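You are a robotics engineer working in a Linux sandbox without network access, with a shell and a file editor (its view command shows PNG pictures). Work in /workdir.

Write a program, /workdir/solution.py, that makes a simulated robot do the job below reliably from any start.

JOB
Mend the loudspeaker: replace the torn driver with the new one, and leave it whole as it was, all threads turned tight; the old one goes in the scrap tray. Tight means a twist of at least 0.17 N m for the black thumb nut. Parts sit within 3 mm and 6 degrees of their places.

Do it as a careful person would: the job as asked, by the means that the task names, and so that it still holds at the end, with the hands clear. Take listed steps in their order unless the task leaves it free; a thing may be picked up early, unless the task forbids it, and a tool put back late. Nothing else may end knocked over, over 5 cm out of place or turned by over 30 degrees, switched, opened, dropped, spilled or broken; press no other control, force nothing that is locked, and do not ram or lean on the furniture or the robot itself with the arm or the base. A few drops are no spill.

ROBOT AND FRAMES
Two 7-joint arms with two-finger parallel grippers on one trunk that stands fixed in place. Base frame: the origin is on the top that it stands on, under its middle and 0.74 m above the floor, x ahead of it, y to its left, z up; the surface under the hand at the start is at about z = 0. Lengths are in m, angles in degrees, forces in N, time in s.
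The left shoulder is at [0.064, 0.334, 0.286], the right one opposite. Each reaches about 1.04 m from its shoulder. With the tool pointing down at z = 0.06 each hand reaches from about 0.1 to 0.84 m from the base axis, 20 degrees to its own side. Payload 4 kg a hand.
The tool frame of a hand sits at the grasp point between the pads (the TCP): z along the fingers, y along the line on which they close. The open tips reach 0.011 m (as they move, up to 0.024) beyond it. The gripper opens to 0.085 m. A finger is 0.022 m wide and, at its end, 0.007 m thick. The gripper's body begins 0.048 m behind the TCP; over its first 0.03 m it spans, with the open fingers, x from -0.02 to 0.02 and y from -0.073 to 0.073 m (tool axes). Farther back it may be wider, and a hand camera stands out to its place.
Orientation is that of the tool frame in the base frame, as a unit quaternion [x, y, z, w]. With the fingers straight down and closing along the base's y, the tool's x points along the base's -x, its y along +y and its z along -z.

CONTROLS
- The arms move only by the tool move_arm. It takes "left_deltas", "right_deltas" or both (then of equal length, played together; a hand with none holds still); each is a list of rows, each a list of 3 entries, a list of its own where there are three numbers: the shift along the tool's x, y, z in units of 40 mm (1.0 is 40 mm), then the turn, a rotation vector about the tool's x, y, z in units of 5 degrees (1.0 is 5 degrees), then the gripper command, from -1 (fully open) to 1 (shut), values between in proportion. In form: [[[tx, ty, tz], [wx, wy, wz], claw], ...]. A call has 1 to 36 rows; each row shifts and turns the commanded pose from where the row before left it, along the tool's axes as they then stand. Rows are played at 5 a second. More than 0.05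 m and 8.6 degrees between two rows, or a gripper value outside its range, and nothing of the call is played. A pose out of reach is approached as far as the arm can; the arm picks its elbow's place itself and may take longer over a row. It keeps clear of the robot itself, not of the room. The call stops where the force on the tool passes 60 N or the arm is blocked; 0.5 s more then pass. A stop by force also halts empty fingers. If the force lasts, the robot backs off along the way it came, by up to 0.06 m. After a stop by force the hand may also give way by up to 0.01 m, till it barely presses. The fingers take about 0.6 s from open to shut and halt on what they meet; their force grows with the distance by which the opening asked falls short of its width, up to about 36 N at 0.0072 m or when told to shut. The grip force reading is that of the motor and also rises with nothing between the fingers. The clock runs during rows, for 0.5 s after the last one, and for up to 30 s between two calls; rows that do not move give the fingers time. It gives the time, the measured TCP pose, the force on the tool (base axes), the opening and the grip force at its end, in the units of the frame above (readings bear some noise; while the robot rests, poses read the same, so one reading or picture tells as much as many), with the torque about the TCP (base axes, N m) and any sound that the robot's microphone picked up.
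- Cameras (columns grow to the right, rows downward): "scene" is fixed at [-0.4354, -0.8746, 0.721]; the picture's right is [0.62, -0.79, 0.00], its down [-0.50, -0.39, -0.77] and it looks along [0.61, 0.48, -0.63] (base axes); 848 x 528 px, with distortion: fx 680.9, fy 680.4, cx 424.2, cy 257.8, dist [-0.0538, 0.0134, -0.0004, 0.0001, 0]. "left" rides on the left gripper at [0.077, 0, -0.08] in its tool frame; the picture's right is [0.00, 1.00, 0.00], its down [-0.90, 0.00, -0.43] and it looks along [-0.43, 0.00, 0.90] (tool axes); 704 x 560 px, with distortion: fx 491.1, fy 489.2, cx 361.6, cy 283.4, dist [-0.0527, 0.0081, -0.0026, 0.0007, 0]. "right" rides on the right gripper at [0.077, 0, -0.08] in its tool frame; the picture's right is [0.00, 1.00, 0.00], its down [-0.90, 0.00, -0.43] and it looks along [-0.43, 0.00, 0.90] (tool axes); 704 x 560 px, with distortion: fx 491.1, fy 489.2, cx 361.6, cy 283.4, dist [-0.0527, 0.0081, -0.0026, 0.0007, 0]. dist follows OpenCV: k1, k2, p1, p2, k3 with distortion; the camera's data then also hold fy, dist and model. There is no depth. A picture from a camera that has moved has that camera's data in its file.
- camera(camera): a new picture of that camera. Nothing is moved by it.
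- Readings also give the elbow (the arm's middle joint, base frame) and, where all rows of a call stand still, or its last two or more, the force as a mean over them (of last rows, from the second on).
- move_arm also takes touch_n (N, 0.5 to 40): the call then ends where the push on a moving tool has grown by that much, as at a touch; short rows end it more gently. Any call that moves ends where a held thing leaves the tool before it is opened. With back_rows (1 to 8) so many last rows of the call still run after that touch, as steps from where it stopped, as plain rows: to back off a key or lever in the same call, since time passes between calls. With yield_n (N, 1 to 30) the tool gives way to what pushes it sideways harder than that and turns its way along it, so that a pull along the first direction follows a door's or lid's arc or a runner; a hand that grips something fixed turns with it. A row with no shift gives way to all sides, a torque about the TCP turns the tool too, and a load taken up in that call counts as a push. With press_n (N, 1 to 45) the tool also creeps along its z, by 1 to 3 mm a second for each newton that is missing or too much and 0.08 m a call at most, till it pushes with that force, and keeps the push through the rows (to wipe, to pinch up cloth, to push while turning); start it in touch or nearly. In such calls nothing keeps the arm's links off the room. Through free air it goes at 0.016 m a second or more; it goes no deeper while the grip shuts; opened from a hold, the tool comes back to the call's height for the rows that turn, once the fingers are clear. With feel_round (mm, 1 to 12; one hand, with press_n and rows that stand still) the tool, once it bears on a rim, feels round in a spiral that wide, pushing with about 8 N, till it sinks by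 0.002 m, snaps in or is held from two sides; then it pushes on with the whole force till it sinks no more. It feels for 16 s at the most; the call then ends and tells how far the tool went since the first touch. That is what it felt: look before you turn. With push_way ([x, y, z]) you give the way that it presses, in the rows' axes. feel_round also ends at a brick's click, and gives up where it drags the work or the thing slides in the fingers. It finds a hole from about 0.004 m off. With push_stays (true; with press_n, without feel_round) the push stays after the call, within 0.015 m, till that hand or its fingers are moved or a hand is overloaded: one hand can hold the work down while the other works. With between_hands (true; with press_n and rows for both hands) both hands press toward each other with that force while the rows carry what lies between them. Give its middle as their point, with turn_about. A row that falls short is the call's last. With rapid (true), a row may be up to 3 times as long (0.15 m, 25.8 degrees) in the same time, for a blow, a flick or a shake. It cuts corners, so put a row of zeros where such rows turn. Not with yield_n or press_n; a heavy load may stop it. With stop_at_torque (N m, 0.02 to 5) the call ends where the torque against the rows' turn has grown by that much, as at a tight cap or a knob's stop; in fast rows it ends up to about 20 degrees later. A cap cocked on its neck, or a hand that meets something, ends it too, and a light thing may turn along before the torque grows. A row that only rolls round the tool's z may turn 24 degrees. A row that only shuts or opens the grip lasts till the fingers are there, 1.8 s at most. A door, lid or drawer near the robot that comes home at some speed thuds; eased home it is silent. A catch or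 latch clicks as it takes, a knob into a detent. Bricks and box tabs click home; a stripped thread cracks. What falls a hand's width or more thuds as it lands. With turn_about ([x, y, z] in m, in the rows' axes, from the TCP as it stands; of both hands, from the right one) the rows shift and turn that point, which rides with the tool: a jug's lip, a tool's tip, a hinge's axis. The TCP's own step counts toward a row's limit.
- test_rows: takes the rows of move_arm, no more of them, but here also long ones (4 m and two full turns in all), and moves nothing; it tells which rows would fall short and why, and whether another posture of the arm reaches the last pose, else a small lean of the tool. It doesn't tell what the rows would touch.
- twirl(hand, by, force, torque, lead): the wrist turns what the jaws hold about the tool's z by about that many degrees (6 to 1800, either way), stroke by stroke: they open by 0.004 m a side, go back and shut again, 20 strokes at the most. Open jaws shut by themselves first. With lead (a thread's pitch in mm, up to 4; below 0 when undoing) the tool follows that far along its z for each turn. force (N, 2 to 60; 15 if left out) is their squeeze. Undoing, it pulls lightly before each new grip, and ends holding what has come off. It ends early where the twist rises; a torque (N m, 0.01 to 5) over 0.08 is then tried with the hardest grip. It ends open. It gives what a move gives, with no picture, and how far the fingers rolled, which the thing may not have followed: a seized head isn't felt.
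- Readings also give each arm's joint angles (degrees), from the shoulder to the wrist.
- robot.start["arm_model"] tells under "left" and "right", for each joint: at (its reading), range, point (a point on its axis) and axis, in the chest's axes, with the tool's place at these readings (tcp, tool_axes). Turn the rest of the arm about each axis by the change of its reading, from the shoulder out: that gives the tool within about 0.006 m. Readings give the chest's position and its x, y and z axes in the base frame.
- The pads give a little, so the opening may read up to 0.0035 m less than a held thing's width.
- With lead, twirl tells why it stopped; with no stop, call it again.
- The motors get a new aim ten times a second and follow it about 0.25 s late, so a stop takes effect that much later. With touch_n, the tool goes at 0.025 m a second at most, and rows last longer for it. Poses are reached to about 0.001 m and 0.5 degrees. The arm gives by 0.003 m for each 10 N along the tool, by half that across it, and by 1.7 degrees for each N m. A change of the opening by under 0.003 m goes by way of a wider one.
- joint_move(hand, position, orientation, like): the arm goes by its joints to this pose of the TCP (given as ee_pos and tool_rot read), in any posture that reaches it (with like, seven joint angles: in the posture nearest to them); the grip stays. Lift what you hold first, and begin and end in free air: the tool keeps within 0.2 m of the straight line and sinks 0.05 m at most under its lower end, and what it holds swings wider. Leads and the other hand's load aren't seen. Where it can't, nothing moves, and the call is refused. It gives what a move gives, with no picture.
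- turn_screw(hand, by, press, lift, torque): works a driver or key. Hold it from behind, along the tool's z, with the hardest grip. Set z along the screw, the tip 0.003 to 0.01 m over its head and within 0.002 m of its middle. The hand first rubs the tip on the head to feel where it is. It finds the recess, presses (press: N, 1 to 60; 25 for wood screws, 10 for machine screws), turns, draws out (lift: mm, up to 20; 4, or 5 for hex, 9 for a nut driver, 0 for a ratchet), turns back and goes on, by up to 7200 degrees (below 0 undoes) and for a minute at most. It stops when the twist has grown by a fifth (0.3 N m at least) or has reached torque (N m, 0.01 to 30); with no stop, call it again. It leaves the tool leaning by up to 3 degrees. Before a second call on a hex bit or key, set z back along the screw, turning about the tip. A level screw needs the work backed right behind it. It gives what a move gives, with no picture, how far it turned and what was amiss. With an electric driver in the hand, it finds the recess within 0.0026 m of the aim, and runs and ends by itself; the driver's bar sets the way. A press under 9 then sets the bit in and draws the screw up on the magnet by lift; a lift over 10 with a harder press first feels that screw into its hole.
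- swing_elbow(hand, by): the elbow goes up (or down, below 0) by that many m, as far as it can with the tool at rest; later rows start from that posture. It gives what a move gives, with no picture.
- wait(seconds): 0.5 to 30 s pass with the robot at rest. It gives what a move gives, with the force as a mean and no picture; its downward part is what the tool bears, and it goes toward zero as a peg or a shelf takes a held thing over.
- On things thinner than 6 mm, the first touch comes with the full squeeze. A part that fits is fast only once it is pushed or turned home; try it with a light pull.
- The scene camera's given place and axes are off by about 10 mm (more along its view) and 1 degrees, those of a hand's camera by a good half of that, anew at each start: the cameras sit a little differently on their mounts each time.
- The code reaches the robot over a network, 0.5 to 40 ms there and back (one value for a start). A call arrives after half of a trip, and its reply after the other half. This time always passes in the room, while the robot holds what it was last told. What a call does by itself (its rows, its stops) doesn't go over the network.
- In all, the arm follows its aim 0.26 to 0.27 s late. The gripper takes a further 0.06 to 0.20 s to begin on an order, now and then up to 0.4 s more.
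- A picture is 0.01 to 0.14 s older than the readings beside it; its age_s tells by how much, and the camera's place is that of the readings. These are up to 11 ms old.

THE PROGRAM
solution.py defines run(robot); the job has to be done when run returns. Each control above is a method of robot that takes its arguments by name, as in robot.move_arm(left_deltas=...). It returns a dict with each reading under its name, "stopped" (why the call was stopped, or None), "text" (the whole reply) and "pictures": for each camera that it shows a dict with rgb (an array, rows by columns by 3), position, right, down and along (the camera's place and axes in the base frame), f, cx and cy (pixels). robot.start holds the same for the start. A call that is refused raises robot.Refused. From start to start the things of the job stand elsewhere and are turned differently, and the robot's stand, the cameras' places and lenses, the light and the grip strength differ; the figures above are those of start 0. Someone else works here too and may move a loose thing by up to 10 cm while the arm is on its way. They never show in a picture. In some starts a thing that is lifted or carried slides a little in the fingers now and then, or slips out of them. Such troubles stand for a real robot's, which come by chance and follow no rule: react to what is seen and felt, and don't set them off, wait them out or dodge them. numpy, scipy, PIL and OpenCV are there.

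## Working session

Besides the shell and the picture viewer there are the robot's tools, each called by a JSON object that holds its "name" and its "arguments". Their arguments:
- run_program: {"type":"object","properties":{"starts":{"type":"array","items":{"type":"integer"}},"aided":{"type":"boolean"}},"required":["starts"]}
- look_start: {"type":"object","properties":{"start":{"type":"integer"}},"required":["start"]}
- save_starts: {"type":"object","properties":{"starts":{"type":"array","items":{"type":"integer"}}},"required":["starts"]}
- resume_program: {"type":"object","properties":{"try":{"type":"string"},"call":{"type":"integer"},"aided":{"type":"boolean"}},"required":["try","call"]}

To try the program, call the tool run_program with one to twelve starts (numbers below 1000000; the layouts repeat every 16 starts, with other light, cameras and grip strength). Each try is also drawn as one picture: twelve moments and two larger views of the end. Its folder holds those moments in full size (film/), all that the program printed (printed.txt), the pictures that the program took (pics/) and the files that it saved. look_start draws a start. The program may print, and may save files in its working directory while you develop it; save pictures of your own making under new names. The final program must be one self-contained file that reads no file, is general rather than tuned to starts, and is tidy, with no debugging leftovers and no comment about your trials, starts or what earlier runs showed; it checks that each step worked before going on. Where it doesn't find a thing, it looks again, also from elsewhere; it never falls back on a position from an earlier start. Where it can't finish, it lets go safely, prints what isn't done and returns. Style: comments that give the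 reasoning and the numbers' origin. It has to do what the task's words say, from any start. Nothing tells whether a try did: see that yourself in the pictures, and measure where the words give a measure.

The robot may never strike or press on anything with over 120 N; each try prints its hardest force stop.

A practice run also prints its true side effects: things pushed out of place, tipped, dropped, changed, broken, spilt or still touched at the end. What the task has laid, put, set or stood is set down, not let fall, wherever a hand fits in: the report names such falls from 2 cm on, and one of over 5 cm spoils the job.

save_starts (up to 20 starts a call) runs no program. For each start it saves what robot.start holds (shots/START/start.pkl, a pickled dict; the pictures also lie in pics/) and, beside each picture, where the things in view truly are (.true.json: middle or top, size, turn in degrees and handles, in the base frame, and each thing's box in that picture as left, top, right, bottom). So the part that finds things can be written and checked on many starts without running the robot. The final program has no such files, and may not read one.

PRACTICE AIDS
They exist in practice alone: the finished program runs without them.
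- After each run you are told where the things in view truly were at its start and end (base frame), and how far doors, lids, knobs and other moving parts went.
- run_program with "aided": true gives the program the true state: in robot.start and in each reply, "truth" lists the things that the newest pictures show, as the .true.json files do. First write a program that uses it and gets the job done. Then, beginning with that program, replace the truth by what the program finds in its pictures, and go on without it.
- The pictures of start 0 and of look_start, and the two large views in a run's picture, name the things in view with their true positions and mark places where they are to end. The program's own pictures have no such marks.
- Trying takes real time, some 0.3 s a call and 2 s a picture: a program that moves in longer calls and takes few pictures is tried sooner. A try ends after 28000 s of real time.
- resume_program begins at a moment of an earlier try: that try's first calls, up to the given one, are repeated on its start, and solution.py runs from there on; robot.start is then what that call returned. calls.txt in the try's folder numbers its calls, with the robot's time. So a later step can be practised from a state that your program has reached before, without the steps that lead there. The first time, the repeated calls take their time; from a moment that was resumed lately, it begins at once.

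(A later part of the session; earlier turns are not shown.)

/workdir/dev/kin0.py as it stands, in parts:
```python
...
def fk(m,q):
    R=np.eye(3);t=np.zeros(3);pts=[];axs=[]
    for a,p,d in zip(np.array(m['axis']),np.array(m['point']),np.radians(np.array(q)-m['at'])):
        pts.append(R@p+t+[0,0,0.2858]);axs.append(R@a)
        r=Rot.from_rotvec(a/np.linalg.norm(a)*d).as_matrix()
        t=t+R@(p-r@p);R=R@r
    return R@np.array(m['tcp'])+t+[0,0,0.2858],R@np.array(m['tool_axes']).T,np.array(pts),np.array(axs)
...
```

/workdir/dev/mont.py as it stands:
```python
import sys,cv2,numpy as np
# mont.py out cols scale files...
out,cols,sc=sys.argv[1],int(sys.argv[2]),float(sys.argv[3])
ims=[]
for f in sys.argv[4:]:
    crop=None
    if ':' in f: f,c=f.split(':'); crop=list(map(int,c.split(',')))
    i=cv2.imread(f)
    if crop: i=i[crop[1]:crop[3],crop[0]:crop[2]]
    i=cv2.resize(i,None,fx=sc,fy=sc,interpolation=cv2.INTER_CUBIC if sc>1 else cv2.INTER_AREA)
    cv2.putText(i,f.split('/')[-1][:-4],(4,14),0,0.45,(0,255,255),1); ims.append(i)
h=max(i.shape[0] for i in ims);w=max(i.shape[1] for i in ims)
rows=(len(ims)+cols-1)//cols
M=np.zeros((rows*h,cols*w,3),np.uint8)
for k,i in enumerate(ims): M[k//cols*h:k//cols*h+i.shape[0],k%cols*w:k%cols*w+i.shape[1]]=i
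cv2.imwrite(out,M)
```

```bash
cd /workdir; cat > dev/base.py <<'EOF'
import numpy as np, cv2, time
from scipy.spatial.transform import Rotation as Rot
np.set_printoptions(precision=4, suppress=True, linewidth=200)
LOG=open('log.txt','w')
def log(*a): print(*a,file=LOG,flush=True)
def wrap(a): return (a+180)%360-180
def down(yaw,tilt=0):
    a=np.radians(yaw); x=np.array([np.cos(a),np.sin(a),0]); z=np.array([0,0,-1.]); return np.c_[x,np.cross(z,x),z]@Rot.from_euler('y',tilt,degrees=True).as_matrix()
class Arm:
    def __init__(s, robot, side):
        s.r=robot; s.side=side; s.claw=-1.0; s.take(robot.start); s.sg=1 if side=='right' else -1
        s.sh=np.array([0.06,-0.33*s.sg,0.2858])
    def posture(s,p,R):
        W=np.array(p)-0.3095*R[:,2]-s.sh; az=np.arctan2(W[1],W[0]); r=np.hypot(W[0],W[1]); d=np.linalg.norm(W)
        q4=np.arccos(np.clip((d*d-0.4208**2-0.3143**2)/(2*0.4208*0.3143),-1,1))
        q2=np.arctan2(r,W[2])-np.arctan2(0.3143*np.sin(q4),0.4208+0.3143*np.cos(q4))
        M=Rot.from_euler('ZY',[az,q2+q4]).inv()*Rot.from_matrix(R@np.diag([-1,-1,1]))
        a,b,c=M.as_euler('ZYZ',degrees=True)
        return np.array([np.degrees(az)*s.sg,np.degrees(q2),0,np.degrees(q4),-s.sg*a,b,-s.sg*c])
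    def take(s,rep):
        s.last=rep
        s.p=np.array(rep[s.side+'_ee_pos']); s.R=Rot.from_quat(rep[s.side+'_tool_rot']).as_matrix()
        s.f=np.array(rep[s.side+'_ft_force']); s.t=np.array(rep[s.side+'_wrist_torque']); s.w=rep[s.side+'_gripper_width']
        s.q=np.array(rep[s.side+'_joint angles'])
        return rep
    def show(s,tag=''):
        ex=' | '.join(l for l in s.last['text'].split('\n') if not l.startswith(('left_','right_','chest','time_s')))
        log(tag,'t',s.last['time_s'],'p',s.p,'yaw %.1f'%np.degrees(np.arctan2(s.R[1,0],s.R[0,0])),'z',np.round(s.R[:2,2],3),'f',s.f,'tq',s.t,'w',s.w,'ff',s.last[s.side+'_finger_force'],'q',np.round(s.q).astype(int),ex)
    def rows(s,p,R,step=0.04,ang=8,claw=None):
        if claw is not None: s.claw=claw
        p=np.array(p,float); rv=Rot.from_matrix(s.R.T@R).as_rotvec()
        n=int(max(1,np.ceil(np.linalg.norm(p-s.p)/step),np.ceil(np.degrees(np.linalg.norm(rv))/ang)))
        rows=[];Rc=s.R
        for i in range(n):
            rows.append([list(Rc.T@(p-s.p)/n/0.04),list(np.degrees(rv)/n/5),s.claw])
            Rc=Rc@Rot.from_rotvec(rv/n).as_matrix()
        return rows
    def play(s,rows,**k):
        for i in range(0,len(rows),36):
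            rep=s.take(s.r.move_arm(**{s.side+'_deltas':rows[i:i+36]},**k))
            if rep['stopped']: break
        return rep
    def go(s,p,R=None,step=0.04,ang=8,claw=None,**k):
        return s.play(s.rows(p,s.R if R is None else R,step,ang,claw),**k)
    def jump(s,p,R):
        q=s.posture(p,R); log('   like',np.round(q))
        return s.take(s.r.joint_move(hand=s.side,position=[float(v) for v in p],orientation=list(Rot.from_matrix(R).as_quat()),like=list(q)))
    def grip(s,width=None,claw=None):
        s.claw=claw if claw is not None else float(np.clip(1-2*width/0.085,-1,1))
        return s.play([[[0,0,0],[0,0,0],s.claw]])
    def still(s,n=1,**k): return s.play([[[0,0,0],[0,0,0],s.claw]]*n,**k)
    def cam(s):
        return s.r.camera(camera=s.side)
CAM=np.array([0.077,0,-0.08]); ALONG=np.array([-0.43,0,0.903])
def look_pose(target,dist,R):
    return np.array(target)-R@(CAM+ALONG*dist)
def truth(rep,name):
    return [t for t in rep.get('truth',[]) if t['name']==name and 'centre' in t]
def tr(rep,*names):
    log('   truth',[(t['name'][-6:],t['centre'],t['yaw'],t['tilt'])+((t['size'],) if 'nut' not in t['name'] else ()) for t in rep.get('truth',[]) if 'centre' in t and any(n in t['name'] for n in names)])
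EOF
python3 - <<'EOF'
import pickle,sys
sys.path.insert(0,'dev')
exec(open('dev/base.py').read())
from kin0 import fk
class Rb: start=pickle.load(open('shots/14/start.pkl','rb'))
for side in('left','right'):
    a=Arm(Rb,side)
    for p,R in (([0.25,-0.2,0.2],down(0)),([0.35,0.1,0.2],down(50,20))):
        q=a.posture(p,R);P,RR,_,_=fk(Rb.start['arm_model'][side],q);print(q,P-p,np.abs(RR-R).max())
EOF
cat > dev/e2.py <<'EOF'
def run(robot):
    a=Arm(robot,'left'); b=Arm(robot,'right')
    a.jump([0.3,-0.15,0.33],down(-90)); a.show('1')
    a.go([0.251,-0.216,0.25],down(-70)); a.show('1')
    a.still(); a.show('z'); a.take(robot.wait(seconds=1)); a.show('w')
    a.go([0.251,-0.216,0.25],down(-70)); a.show('again')
    a.still(); a.show('z')
    R=down(-60)
    # tip length: touch the grille top
    for w in (0.0,0.025,0.036):
        a.grip(w); a.show('grip')
        a.go([0.251,-0.26,0.142],R); a.go([0.251,-0.26,0.142],R); a.show('above')
        a.go([0.251,-0.26,0.125],R,step=0.001,touch_n=3); a.show('touch')
        a.still(2); a.show('z')
        a.go([0.251,-0.26,0.16],R)
    a.grip(0.04)
    a.go([0.251,-0.216,0.16],R); a.go([0.251,-0.216,0.16],R); a.show('above'); a.cam()
    a.go([0.251,-0.216,0.1355],R,step=0.005,touch_n=4); a.show('down'); a.cam(); b.r.camera(camera='scene')
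    for by in (-360,-720,-720):
        a.take(robot.twirl(hand='left',by=by,force=30,lead=-1.0)); a.show('twirl'); tr(a.cam(),'nut')
EOF
cat dev/base.py dev/e2.py > solution.py
```

```text
[ 70.2777  39.1887   0.      69.8351   0.      70.9763 -70.2777] [-0.0013 -0.0005 -0.    ] 7.88847211724624e-05
[  54.4928   18.6553    0.      109.3803   22.6676   59.2311 -117.4404] [-0.0011 -0.0008 -0.0002] 2.6627099802001286e-05
[ 34.3803  -2.0171   0.     130.7931  -0.      51.2239 -34.3803] [-0.0006  0.0012 -0.    ] 0.00011093216906689837
[ 57.5377  22.2151   0.     103.7373   4.5675  34.2917 -10.864 ] [-0.0011  0.0008  0.    ] 0.00010540404160258587
```

{"name": "run_program", "arguments": {"starts": [14], "aided": true}}

```text
start 14: the program ran to its end; ended at 207 s after 37 calls; force stops 0; side effects: none; picture: runs/004_start14/film.png
truly, at the start (base frame, m): loudspeaker cabinet middle [0.251, -0.267, 0.051], turned 0.0 degrees; new driver middle [0.308, -0.566, 0.019], turned 108.0 degrees; round grille middle [0.251, -0.251, 0.097], turned 0.0 degrees; black thumb nut middle [0.251, -0.216, 0.104], turned 0.0 degrees; black thumb nut middle [0.289, -0.282, 0.104], turned 0.0 degrees; black thumb nut middle [0.213, -0.282, 0.104], turned 0.0 degrees; scrap tray top [0.39, -0.419, 0.004], turned -57.0 degrees; loudspeaker leaflet middle [0.499, -0.113, 0.133], turned -60.0 degrees; scrap tray middle [0.39, -0.419, 0.013], turned -57.0 degrees
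truly, at the end (base frame, m): loudspeaker cabinet middle [0.251, -0.267, 0.051], turned 0.0 degrees; new driver middle [0.308, -0.566, 0.019], turned 108.0 degrees; round grille middle [0.251, -0.251, 0.097], turned 0.0 degrees; black thumb nut middle [0.251, -0.216, 0.109], turned -1.0 degrees; black thumb nut middle [0.289, -0.281, 0.104], turned 0.0 degrees; black thumb nut middle [0.213, -0.282, 0.104], turned 0.0 degrees; scrap tray top [0.39, -0.419, 0.004], turned -57.0 degrees; loudspeaker leaflet middle [0.499, -0.113, 0.133], turned -60.0 degrees; scrap tray middle [0.39, -0.419, 0.013], turned -57.0 degrees
```

```bash
cd /workdir; d=$(ls -d runs/* | tail -1); ls $d $d/pics; cat $d/log.txt
```

```text
runs/004_start14:
calls.txt
film
film.png
log.txt
pics
printed.txt
solution.py

runs/004_start14/pics:
000_left.json
000_left.png
000_right.json
000_right.png
000_scene.json
000_scene.png
033_left.json
033_left.png
036_left.json
036_left.png
037_scene.json
037_scene.png
040_left.json
040_left.png
043_left.json
043_left.png
046_left.json
046_left.png
   like [63. 32.  0. 59.  0. 89. 27.]
1 t 5.8 p [ 0.2999 -0.1495  0.3301] yaw -90.2 z [0.    0.003] f [ 0.1  0.5 -0.9] tq [-0.02  0.02 -0.02] w 0.0851 ff 0.1 q [62 32 -2 59  1 90 26] 
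1 t 7.0 p [ 0.2519 -0.2165  0.2497] yaw -69.6 z [-0.004  0.001] f [ 0.3 -0.3  0.2] tq [-0.02 -0.06 -0.02] w 0.0851 ff 0.1 q [71 40  2 59 -1 81  0] left joints allow a turn about the tool's z of: [200.0, -200.0]
z t 7.7 p [ 0.2519 -0.2161  0.25  ] yaw -69.9 z [-0.006 -0.001] f [-0.5  0.   0.9] tq [-0.02  0.    0.02] w 0.0851 ff 0.0 q [71 40  2 60 -1 81  0] left joints allow a turn about the tool's z of: [200.0, -200.0]
w t 9.3 p [ 0.252  -0.2161  0.25  ] yaw -69.9 z [-0.006 -0.001] f [ 0.1 -0.5  0.2] tq [ 0.    0.01 -0.02] w 0.0851 ff 0.1 q [71 40  2 60 -1 81  0] 
again t 10.0 p [ 0.251  -0.216   0.2503] yaw -69.9 z [ 0.003 -0.002] f [-0.3  0.2 -0.9] tq [ 0.    0.03 -0.03] w 0.0851 ff 0.2 q [72 39  2 60 -1 80  0] left joints allow a turn about the tool's z of: [200.0, -200.0]
z t 10.8 p [ 0.251  -0.2161  0.2503] yaw -69.9 z [ 0.003 -0.002] f [-0.1  0.2  0.5] tq [0.   0.   0.01] w 0.0851 ff 0.0 q [72 39  2 60 -1 80  0] left joints allow a turn about the tool's z of: [200.0, -200.0]
grip t 12.3 p [ 0.2511 -0.2161  0.2501] yaw -69.9 z [ 0.003 -0.002] f [-0.1 -0.5 -0.9] tq [-0.01 -0.02 -0.01] w 0.0 ff 30.3 q [72 39  2 60 -1 80  0] left joints allow a turn about the tool's z of: [200.0, -200.0]
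above t 14.2 p [ 0.2508 -0.2598  0.1413] yaw -59.9 z [-0.    -0.004] f [-0.4  0.5  0.2] tq [ 0.02  0.   -0.06] w 0.0 ff 30.4 q [ 73  50   3  60  -3  70 -10] left joints allow a turn about the tool's z of: [210.0, -190.0]
touch t 17.2 p [ 0.2517 -0.2596  0.1325] yaw -59.9 z [-0.001 -0.002] f [ 0.6 -0.4 -0.1] tq [ 0.   -0.03 -0.01] w 0.0 ff 28.2 q [ 73  50   3  60  -3  69 -10] left joints allow a turn about the tool's z of: [210.0, -190.0] | stopped in row 12 (left hand): the force on the tool changed by as much as was asked; the commanded pose now lies on the row's line, as far along as the tool got
z t 18.1 p [ 0.2517 -0.2596  0.1325] yaw -59.9 z [-0.    -0.004] f [0.1 1.1 0. ] tq [0.02 0.02 0.01] w 0.0 ff 28.1 q [ 73  50   3  60  -3  69 -10] left joints allow a turn about the tool's z of: [210.0, -190.0]
grip t 20.2 p [ 0.2506 -0.2604  0.1603] yaw -59.7 z [ 0.002 -0.001] f [-0.1 -0.9 -0.3] tq [ 0.   -0.02 -0.01] w 0.025 ff 0.1 q [ 73  49   3  58  -2  73 -11] left joints allow a turn about the tool's z of: [210.0, -190.0]
above t 21.7 p [ 0.2521 -0.2591  0.1418] yaw -59.9 z [ 0.002 -0.001] f [ 0.8 -0.7  0.8] tq [-0.01  0.01  0.  ] w 0.025 ff 0.1 q [ 73  50   3  60  -2  70 -11] left joints allow a turn about the tool's z of: [210.0, -190.0]
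touch t 24.7 p [ 0.2511 -0.259   0.1325] yaw -59.9 z [ 0.002 -0.001] f [-0.3  0.2  0.6] tq [-0.02  0.03  0.02] w 0.025 ff 0.1 q [ 73  50   3  60  -2  69 -11] left joints allow a turn about the tool's z of: [210.0, -190.0] | stopped in row 12 (left hand): the force on the tool changed by as much as was asked; the commanded pose now lies on the row's line, as far along as the tool got
z t 25.6 p [ 0.2511 -0.2591  0.1326] yaw -59.9 z [ 0.002 -0.001] f [0.  0.  0.4] tq [ 0.   -0.01  0.02] w 0.025 ff 0.0 q [ 73  50   3  60  -2  69 -11] left joints allow a turn about the tool's z of: [210.0, -190.0]
grip t 27.3 p [ 0.2515 -0.2605  0.1596] yaw -59.9 z [-0.005 -0.001] f [0.1 0.1 0.2] tq [-0.01 -0.02 -0.01] w 0.0359 ff 0.0 q [ 73  49   3  57  -2  73 -11] left joints allow a turn about the tool's z of: [210.0, -190.0]
above t 28.8 p [ 0.2503 -0.2598  0.1422] yaw -59.8 z [ 0.003 -0.002] f [ 0.5 -0.4  0.4] tq [ 0.   -0.03 -0.01] w 0.0359 ff 0.0 q [ 73  50   3  60  -2  70 -11] left joints allow a turn about the tool's z of: [210.0, -190.0]
touch t 32.0 p [ 0.2508 -0.2601  0.1317] yaw -59.9 z [-0.005  0.007] f [0.4 0.5 0.3] tq [ 0.01  0.   -0.02] w 0.0359 ff 0.1 q [ 73  51   2  59  -2  70 -11] left joints allow a turn about the tool's z of: [210.0, -190.0] | stopped in row 13 (left hand): the force on the tool changed by as much as was asked; the commanded pose now lies on the row's line, as far along as the tool got
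z t 32.9 p [ 0.2508 -0.2601  0.1317] yaw -59.9 z [-0.005  0.007] f [0.2 0.7 0.9] tq [0.04 0.03 0.01] w 0.0359 ff 0.1 q [ 73  51   2  59  -2  70 -11] left joints allow a turn about the tool's z of: [210.0, -190.0]
above t 36.5 p [ 0.2514 -0.217   0.1601] yaw -59.9 z [-0.007  0.004] f [ 0.  -0.3 -1.4] tq [-0.02  0.01  0.01] w 0.0401 ff 0.1 q [71 44  2 69 -2 68 -9] left joints allow a turn about the tool's z of: [210.0, -190.0]
down t 38.1 p [ 0.2501 -0.2162  0.1347] yaw -60.4 z [0.    0.004] f [0.1 0.9 0.3] tq [ 0.01 -0.01  0.  ] w 0.0401 ff 0.1 q [72 45  2 71 -1 64 -9] left joints allow a turn about the tool's z of: [220.0, -200.0]
twirl t 66.8 p [ 0.251  -0.216   0.1356] yaw 119.3 z [-0.004  0.   ] f [-0.1  0.2  0.5] tq [-0.02 -0.03  0.01] w 0.0379 ff 0.0 q [  90   49   40   72  -31   69 -169] fingers rolled: -360.0 | strokes: 3
   truth [('mb nut', [0.251, -0.216, 0.105], 0.0, 0), ('mb nut', [0.289, -0.282, 0.104], 0.0, 0), ('mb nut', [0.213, -0.282, 0.104], 0.0, 0)]
twirl t 137.4 p [ 0.2512 -0.216   0.1385] yaw 119.3 z [ 0.01  -0.006] f [0.4 0.8 0.2] tq [-0.01  0.03  0.02] w 0.0379 ff 0.0 q [  89   47   36   73  -27   67 -171] fingers rolled: -720.0 | strokes: 5
   truth [('mb nut', [0.251, -0.216, 0.107], 0.0, 0), ('mb nut', [0.289, -0.282, 0.104], 0.0, 0), ('mb nut', [0.213, -0.282, 0.104], 0.0, 0)]
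twirl t 207.0 p [ 0.2507 -0.216   0.1408] yaw 119.4 z [0.011 0.003] f [-0.9  0.4 -0.1] tq [-0.01  0.    0.  ] w 0.0379 ff 0.2 q [  90   48   38   72  -29   69 -170] fingers rolled: -720.0 | strokes: 5
   truth [('mb nut', [0.251, -0.216, 0.109], -1.0, 0), ('mb nut', [0.289, -0.281, 0.104], 0.0, 0), ('mb nut', [0.213, -0.282, 0.104], 0.0, 0)]
```

```bash
cd /workdir; d=runs/004_start14; tail -12 $d/calls.txt; cd $d/pics; python3 /workdir/dev/mont.py /workdir/pics/a.png 3 0.8 033_left.png 036_left.png 037_scene.png:150,0,848,400 040_left.png 046_left.png ../film/07*.png
```

```text
26 35.7 s move_arm
27 36.5 s move_arm
28 36.5 s camera
29 38.1 s move_arm
30 38.1 s camera
31 38.1 s camera
32 66.8 s twirl
33 66.8 s camera
34 137.4 s twirl
35 137.4 s camera
36 207.0 s twirl
37 207.0 s camera
```

View /workdir/pics/a.png

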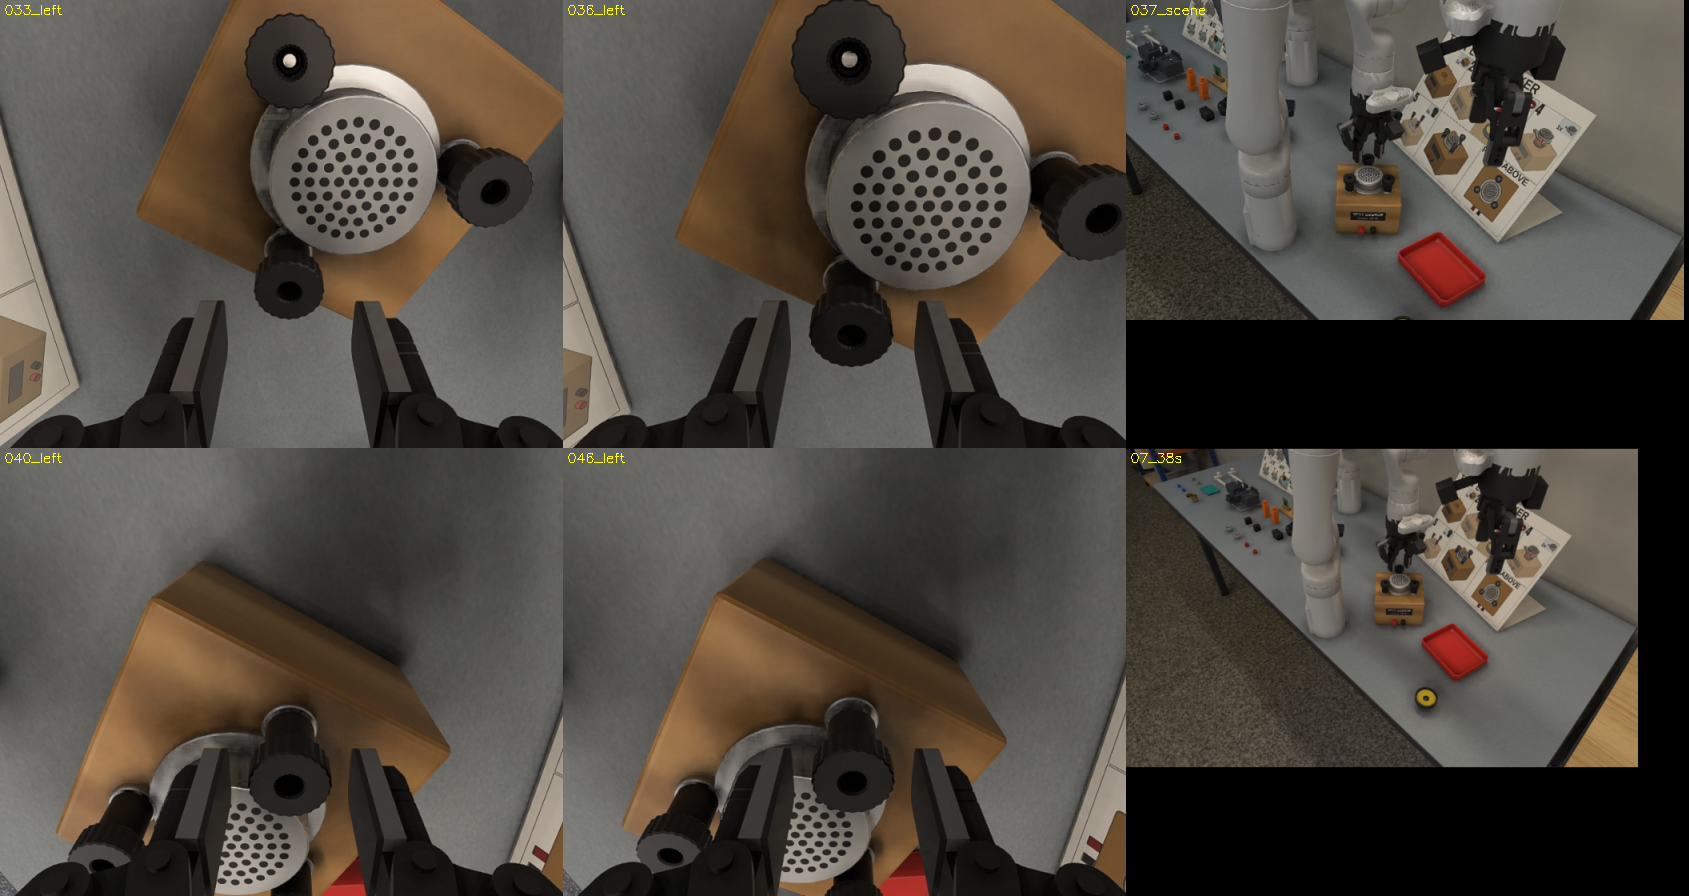

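```bash
cd /workdir; cat > dev/e3.py <<'EOF'
def run(robot):
    a=Arm(robot,'left'); a.show('start')
    cl=lambda w: 1-2*w/0.085
    def roll(deg,claw,step=24):
        n=int(np.ceil(abs(deg)/step)); return [[[0,0,0],[0,0,deg/n/5],claw]]*n
    def Z(claw): return [[[0,0,0],[0,0,0],claw]]
    a.claw=cl(0.034)
    a.play(Z(a.claw)+roll(300,a.claw)); a.show('back')
    a.still(); a.show('z')
    for i in range(14):
        a.claw=1
        a.play(Z(1)); a.show('shut')
        a.play(roll(-240,1)); a.show('rolled')
        a.play([[[0,0,-0.0005/0.04],[0,0,0],1]]*4+Z(1)*3); a.show('pull')
        if a.f[2]>-2: break
        a.play([[[0,0,0.00133/0.04],[0,0,0],1]]+Z(1)+Z(cl(0.034))+roll(240,cl(0.034))); a.show('back')
    tr(a.cam(),'nut')
    a.play([[[0,0,-0.002/0.04],[0,0,0],1]]*8,touch_n=4); a.show('lift')
    tr(a.cam(),'nut')
EOF
cat dev/base.py dev/e3.py > solution.py
```

```text
(no output)
```

{"name": "resume_program", "arguments": {"try": "runs/004_start14", "call": 36, "aided": true}}

```text
start 14: the program ran to its end; ended at 234 s after 12 calls; force stops 0; side effects: source nut0 is still touched; picture: runs/005_start14/film.png
truly, at the start (base frame, m): loudspeaker cabinet middle [0.251, -0.267, 0.051], turned 0.0 degrees; new driver middle [0.308, -0.566, 0.019], turned 108.0 degrees; round grille middle [0.251, -0.251, 0.097], turned 0.0 degrees; black thumb nut middle [0.251, -0.216, 0.104], turned 0.0 degrees; black thumb nut middle [0.289, -0.282, 0.104], turned 0.0 degrees; black thumb nut middle [0.213, -0.282, 0.104], turned 0.0 degrees; scrap tray top [0.39, -0.419, 0.004], turned -57.0 degrees; loudspeaker leaflet middle [0.499, -0.113, 0.133], turned -60.0 degrees; scrap tray middle [0.39, -0.419, 0.013], turned -57.0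 degrees
truly, at the end (base frame, m): loudspeaker cabinet middle [0.251, -0.267, 0.051], turned 0.0 degrees; new driver middle [0.308, -0.566, 0.019], turned 108.0 degrees; round grille middle [0.251, -0.251, 0.097], turned 0.0 degrees; black thumb nut middle [0.25, -0.215, 0.128], turned 117.0 degrees; black thumb nut middle [0.289, -0.281, 0.104], turned 0.0 degrees; black thumb nut middle [0.213, -0.282, 0.104], turned 0.0 degrees; scrap tray top [0.39, -0.419, 0.004], turned -57.0 degrees; loudspeaker leaflet middle [0.499, -0.113, 0.133], turned -60.0 degrees; scrap tray middle [0.39, -0.419, 0.013], turned -57.0 degrees
```

```bash
cd /workdir; d=$(ls -d runs/* | tail -1); cat $d/log.txt | sed 's/left joints allow.*\]//'
```

```text
start t 207.7 p [ 0.2504 -0.215   0.1411] yaw 119.1 z [ 0.006 -0.001] f [ 0.1  0.5 -0.9] tq [-0.03 -0.02  0.03] w 0.0383 ff 0.0 q [  88   47   35   72  -27   68 -172] fingers rolled: -720.0 | strokes: 5
back t 213.0 p [ 0.2512 -0.2153  0.1413] yaw 179.1 z [ 0.008 -0.   ] f [0.8 0.6 0.6] tq [ 0.    0.   -0.02] w 0.034 ff 0.0 q [ 43  62 -68  70  56  82  76] 
z t 213.7 p [ 0.2508 -0.2153  0.141 ] yaw 179.0 z [ 0.008 -0.   ] f [ 1.1 -0.6 -0.1] tq [-0.03  0.01  0.01] w 0.034 ff 0.0 q [ 43  62 -68  70  56  82  76] 
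shut t 214.7 p [ 0.2508 -0.2155  0.1411] yaw 179.0 z [ 0.008 -0.   ] f [-0.2 -0.9  0.4] tq [ 0.    0.   -0.01] w 0.0245 ff 37.9 q [ 43  62 -68  70  56  82  76] 
rolled t 218.5 p [ 0.2505 -0.2156  0.1418] yaw 59.3 z [0.006 0.001] f [-0.9  0.8  2.1] tq [0.03 0.06 0.02] w 0.0245 ff 37.5 q [100  58  67  73 -52  81 -96] 
pull t 220.5 p [ 0.2505 -0.2156  0.1418] yaw 59.0 z [0.006 0.001] f [ 0.7 -0.4 -2.8] tq [0.   0.02 0.01] w 0.0245 ff 37.5 q [100  58  67  73 -52  81 -96] 
back t 225.3 p [ 0.2504 -0.2157  0.1416] yaw 179.0 z [ 0.008 -0.004] f [-0.3  0.1  0.5] tq [-0.04 -0.01  0.03] w 0.0334 ff 0.1 q [ 44  61 -66  70  55  81  76] 
shut t 226.2 p [ 0.2504 -0.2155  0.1417] yaw 179.0 z [ 0.008 -0.004] f [-0.6 -0.4 -0.4] tq [0.02 0.04 0.01] w 0.0248 ff 37.1 q [ 44  61 -66  70  55  81  76] 
rolled t 230.0 p [ 0.2506 -0.2153  0.1423] yaw 59.3 z [ 0.007 -0.001] f [ 0.  -1.5 -0.1] tq [ 0.    0.01 -0.02] w 0.0248 ff 37.8 q [100  57  66  73 -51  80 -97] 
pull t 232.0 p [ 0.2509 -0.2154  0.1433] yaw 59.1 z [ 0.006 -0.003] f [-0.5 -0.1  0.3] tq [-0.01  0.01 -0.02] w 0.0248 ff 37.5 q [100  57  66  73 -51  80 -97] 
   truth [('mb nut', [0.251, -0.215, 0.111], 117.0, 0), ('mb nut', [0.289, -0.281, 0.104], 0.0, 0), ('mb nut', [0.213, -0.282, 0.104], 0.0, 0)]
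lift t 234.2 p [ 0.2499 -0.215   0.1601] yaw 59.1 z [ 0.007 -0.001] f [-0.2  0.1 -0.1] tq [ 0.01 -0.01  0.02] w 0.0248 ff 37.8 q [100  56  66  72 -50  82 -98] 
   truth [('mb nut', [0.25, -0.215, 0.128], 117.0, 0), ('mb nut', [0.289, -0.281, 0.104], 0.0, 0), ('mb nut', [0.213, -0.282, 0.104], 0.0, 0)]
```

```bash
cd /workdir; cat > dev/e4.py <<'EOF'
def run(robot):
    a=Arm(robot,'left'); b=Arm(robot,'right')
    t0=time.time()
    b.jump([0.42,-0.55,0.3],down(0)); b.show('1')
    rng=np.random.default_rng(1)
    # command tracking: deltas relative to last command
    P=np.array([0.42,-0.55,0.3]);R=down(0)
    def e(tag): log(tag,'t',b.last['time_s'],np.round((b.p-P)*1000,1),np.round(np.degrees(Rot.from_matrix(b.R@R.T).as_rotvec()),2))
    e('jump'); b.still(); e('still')
    for size in (0.03,0.03,0.03,0.005,0.005,0.005,0.001,0.001,0.001,0.0004,0.0004,0.0004,0.03):
        d=rng.normal(size=3); d*=size/np.linalg.norm(d); P=P+d
        b.play([[list(R.T@d/0.04),[0,0,0],-1]]); e('move %g %s'%(size,np.round(d*1000,1)))
        b.still(); e('     still')
    for k in range(3):
        d=rng.normal(size=3); d*=0.03/np.linalg.norm(d); P=P+d
        b.play([[list(R.T@d/0.04),[0,0,0],-1]]+[[[0,0,0],[0,0,0],-1]]); e('move')
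        for j in range(3):
            b.play([[list(R.T@(P-b.p)/0.04),list(np.degrees(Rot.from_matrix(b.R.T@R).as_rotvec())/5),-1]]); e('   fix')
    for step in (8,11,14,17):
        n=int(120/step)
        for sg in (1,-1,-1,1):
            b.play([[[0,0,0],[0,0,sg*step/5],-1]]*n); log(step,n*step*sg,b.last['time_s'],np.round(b.q),b.p)
    a.jump([0.3,-0.15,0.36],down(-90))
    for step in (8,11,14):
        n=int(120/step)
        for sg in (1,-1,-1,1):
            a.play([[[0,0,0],[0,0,sg*step/5],-1]]*n); log(step,n*step*sg,a.last['time_s'],np.round(a.q),a.p)
    r=robot.test_rows(left_deltas=[[[0,0,0],[0,0,4],-1]]*14); log(r)
    # side view of the left hand from the right camera
    a.jump([0.33,-0.2,0.3],down(0)); 
    R=down(-90,-64.5); p=look_pose([0.33,-0.2,0.42],0.36,R); log(p)
    b.jump(p,R); b.show(); a.show(); b.cam()
    a.go(a.p,down(-90)); a.show(); b.cam()
    a.grip(0.033); b.cam()
    log('real',time.time()-t0, t0)
EOF
cat dev/base.py dev/e4.py > solution.py
```

```text
(no output)
```

{"name": "run_program", "arguments": {"starts": [14,13,30,29,46,45]}}

```text
start 14: the program ran to its end; ended at 136 s after 77 calls; force stops 0; side effects: none; picture: runs/006_start14/film.png
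truly, at the start (base frame, m): loudspeaker cabinet middle [0.251, -0.267, 0.051], turned 0.0 degrees; new driver middle [0.308, -0.566, 0.019], turned 108.0 degrees; round grille middle [0.251, -0.251, 0.097], turned 0.0 degrees; black thumb nut middle [0.251, -0.216, 0.104], turned 0.0 degrees; black thumb nut middle [0.289, -0.282, 0.104], turned 0.0 degrees; black thumb nut middle [0.213, -0.282, 0.104], turned 0.0 degrees; scrap tray top [0.39, -0.419, 0.004], turned -57.0 degrees; loudspeaker leaflet middle [0.499, -0.113, 0.133], turned -60.0 degrees; scrap tray middle [0.39, -0.419, 0.013], turned -57.0 degrees
truly, at the end (base frame, m): loudspeaker cabinet middle [0.251, -0.267, 0.051], turned 0.0 degrees; new driver middle [0.308, -0.566, 0.019], turned 108.0 degrees; round grille middle [0.251, -0.251, 0.097], turned 0.0 degrees; black thumb nut middle [0.251, -0.216, 0.104], turned 0.0 degrees; black thumb nut middle [0.289, -0.282, 0.104], turned 0.0 degrees; black thumb nut middle [0.213, -0.282, 0.104], turned 0.0 degrees; scrap tray top [0.39, -0.419, 0.004], turned -57.0 degrees; loudspeaker leaflet middle [0.499, -0.113, 0.133], turned -60.0 degrees; scrap tray middle [0.39, -0.419, 0.013], turned -57.0 degrees

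start 13: the program ran to its end; ended at 136 s after 77 calls; force stops 0; side effects: none; picture: runs/006_start13/film.png
truly, at the start (base frame, m): loudspeaker cabinet middle [0.277, -0.279, 0.051], turned 5.0 degrees; new driver middle [0.226, -0.473, 0.019], turned -1.0 degrees; round grille middle [0.275, -0.263, 0.097], turned 5.0 degrees; black thumb nut middle [0.273, -0.228, 0.104], turned 5.0 degrees; black thumb nut middle [0.316, -0.291, 0.104], turned 5.0 degrees; black thumb nut middle [0.24, -0.297, 0.104], turned 5.0 degrees; scrap tray top [0.453, -0.452, 0.004], turned -45.0 degrees; loudspeaker leaflet middle [0.499, -0.134, 0.133], turned -30.0 degrees; scrap tray middle [0.453, -0.452, 0.013], turned -45.0 degrees
truly, at the end (base frame, m): loudspeaker cabinet middle [0.277, -0.279, 0.051], turned 5.0 degrees; new driver middle [0.226, -0.473, 0.019], turned -1.0 degrees; round grille middle [0.275, -0.263, 0.097], turned 5.0 degrees; black thumb nut middle [0.273, -0.228, 0.104], turned 5.0 degrees; black thumb nut middle [0.316, -0.291, 0.104], turned 5.0 degrees; black thumb nut middle [0.24, -0.297, 0.104], turned 5.0 degrees; scrap tray top [0.453, -0.452, 0.004], turned -45.0 degrees; loudspeaker leaflet middle [0.499, -0.134, 0.133], turned -30.0 degrees; scrap tray middle [0.453, -0.452, 0.013], turned -45.0 degrees

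start 30: the program ran to its end; ended at 136 s after 77 calls; force stops 0; side effects: none; picture: runs/006_start30/film.png
truly, at the start (base frame, m): loudspeaker cabinet middle [0.251, -0.267, 0.051], turned 0.0 degrees; new driver middle [0.308, -0.566, 0.019], turned 108.0 degrees; round grille middle [0.251, -0.251, 0.097], turned 0.0 degrees; black thumb nut middle [0.251, -0.216, 0.104], turned 0.0 degrees; black thumb nut middle [0.289, -0.282, 0.104], turned 0.0 degrees; black thumb nut middle [0.213, -0.282, 0.104], turned 0.0 degrees; scrap tray top [0.39, -0.419, 0.004], turned -57.0 degrees; loudspeaker leaflet middle [0.499, -0.113, 0.133], turned -60.0 degrees; scrap tray middle [0.39, -0.419, 0.013], turned -57.0 degrees
truly, at the end (base frame, m): loudspeaker cabinet middle [0.251, -0.267, 0.051], turned 0.0 degrees; new driver middle [0.308, -0.566, 0.019], turned 108.0 degrees; round grille middle [0.251, -0.251, 0.097], turned 0.0 degrees; black thumb nut middle [0.251, -0.216, 0.104], turned 0.0 degrees; black thumb nut middle [0.289, -0.282, 0.104], turned 0.0 degrees; black thumb nut middle [0.213, -0.282, 0.104], turned 0.0 degrees; scrap tray top [0.39, -0.419, 0.004], turned -57.0 degrees; loudspeaker leaflet middle [0.499, -0.113, 0.133], turned -60.0 degrees; scrap tray middle [0.39, -0.419, 0.013], turned -57.0 degrees

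start 29: the program ran to its end; ended at 137 s after 77 calls; force stops 0; side effects: none; picture: runs/006_start29/film.png
truly, at the start (base frame, m): loudspeaker cabinet middle [0.277, -0.279, 0.051], turned 5.0 degrees; new driver middle [0.226, -0.473, 0.019], turned -1.0 degrees; round grille middle [0.275, -0.263, 0.097], turned 5.0 degrees; black thumb nut middle [0.273, -0.228, 0.104], turned 5.0 degrees; black thumb nut middle [0.316, -0.291, 0.104], turned 5.0 degrees; black thumb nut middle [0.24, -0.297, 0.104], turned 5.0 degrees; scrap tray top [0.453, -0.452, 0.004], turned -45.0 degrees; loudspeaker leaflet middle [0.499, -0.134, 0.133], turned -30.0 degrees; scrap tray middle [0.453, -0.452, 0.013], turned -45.0 degrees
truly, at the end (base frame, m): loudspeaker cabinet middle [0.277, -0.279, 0.051], turned 5.0 degrees; new driver middle [0.226, -0.473, 0.019], turned -1.0 degrees; round grille middle [0.275, -0.263, 0.097], turned 5.0 degrees; black thumb nut middle [0.273, -0.228, 0.104], turned 5.0 degrees; black thumb nut middle [0.316, -0.291, 0.104], turned 5.0 degrees; black thumb nut middle [0.24, -0.297, 0.104], turned 5.0 degrees; scrap tray top [0.453, -0.452, 0.004], turned -45.0 degrees; loudspeaker leaflet middle [0.499, -0.134, 0.133], turned -30.0 degrees; scrap tray middle [0.453, -0.452, 0.013], turned -45.0 degrees

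start 46: the program ran to its end; ended at 138 s after 77 calls; force stops 0; side effects: none; picture: runs/006_start46/film.png
truly, at the start (base frame, m): loudspeaker cabinet middle [0.251, -0.267, 0.051], turned 0.0 degrees; new driver middle [0.308, -0.566, 0.019], turned 108.0 degrees; round grille middle [0.251, -0.251, 0.097], turned 0.0 degrees; black thumb nut middle [0.251, -0.216, 0.104], turned 0.0 degrees; black thumb nut middle [0.289, -0.282, 0.104], turned 0.0 degrees; black thumb nut middle [0.213, -0.282, 0.104], turned 0.0 degrees; scrap tray top [0.39, -0.419, 0.004], turned -57.0 degrees; loudspeaker leaflet middle [0.499, -0.113, 0.133], turned -60.0 degrees; scrap tray middle [0.39, -0.419, 0.013], turned -57.0 degrees
truly, at the end (base frame, m): loudspeaker cabinet middle [0.251, -0.267, 0.051], turned 0.0 degrees; new driver middle [0.308, -0.566, 0.019], turned 108.0 degrees; round grille middle [0.251, -0.251, 0.097], turned 0.0 degrees; black thumb nut middle [0.251, -0.216, 0.104], turned 0.0 degrees; black thumb nut middle [0.289, -0.282, 0.104], turned 0.0 degrees; black thumb nut middle [0.213, -0.282, 0.104], turned 0.0 degrees; scrap tray top [0.39, -0.419, 0.004], turned -57.0 degrees; loudspeaker leaflet middle [0.499, -0.113, 0.133], turned -60.0 degrees; scrap tray middle [0.39, -0.419, 0.013], turned -57.0 degrees

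start 45: the program ran to its end; ended at 135 s after 77 calls; force stops 0; side effects: none; picture: runs/006_start45/film.png
truly, at the start (base frame, m): loudspeaker cabinet middle [0.277, -0.279, 0.051], turned 5.0 degrees; new driver middle [0.225, -0.473, 0.019], turned -1.0 degrees; round grille middle [0.275, -0.263, 0.097], turned 5.0 degrees; black thumb nut middle [0.273, -0.228, 0.104], turned 5.0 degrees; black thumb nut middle [0.316, -0.291, 0.104], turned 5.0 degrees; black thumb nut middle [0.24, -0.297, 0.104], turned 5.0 degrees; scrap tray top [0.453, -0.453, 0.004], turned -45.0 degrees; loudspeaker leaflet middle [0.499, -0.134, 0.133], turned -30.0 degrees; scrap tray middle [0.453, -0.453, 0.013], turned -45.0 degrees
truly, at the end (base frame, m): loudspeaker cabinet middle [0.277, -0.279, 0.051], turned 5.0 degrees; new driver middle [0.225, -0.473, 0.019], turned -1.0 degrees; round grille middle [0.275, -0.263, 0.097], turned 5.0 degrees; black thumb nut middle [0.273, -0.228, 0.104], turned 5.0 degrees; black thumb nut middle [0.316, -0.291, 0.104], turned 5.0 degrees; black thumb nut middle [0.24, -0.297, 0.104], turned 5.0 degrees; scrap tray top [0.453, -0.453, 0.004], turned -45.0 degrees; loudspeaker leaflet middle [0.499, -0.134, 0.133], turned -30.0 degrees; scrap tray middle [0.453, -0.453, 0.013], turned -45.0 degrees
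```

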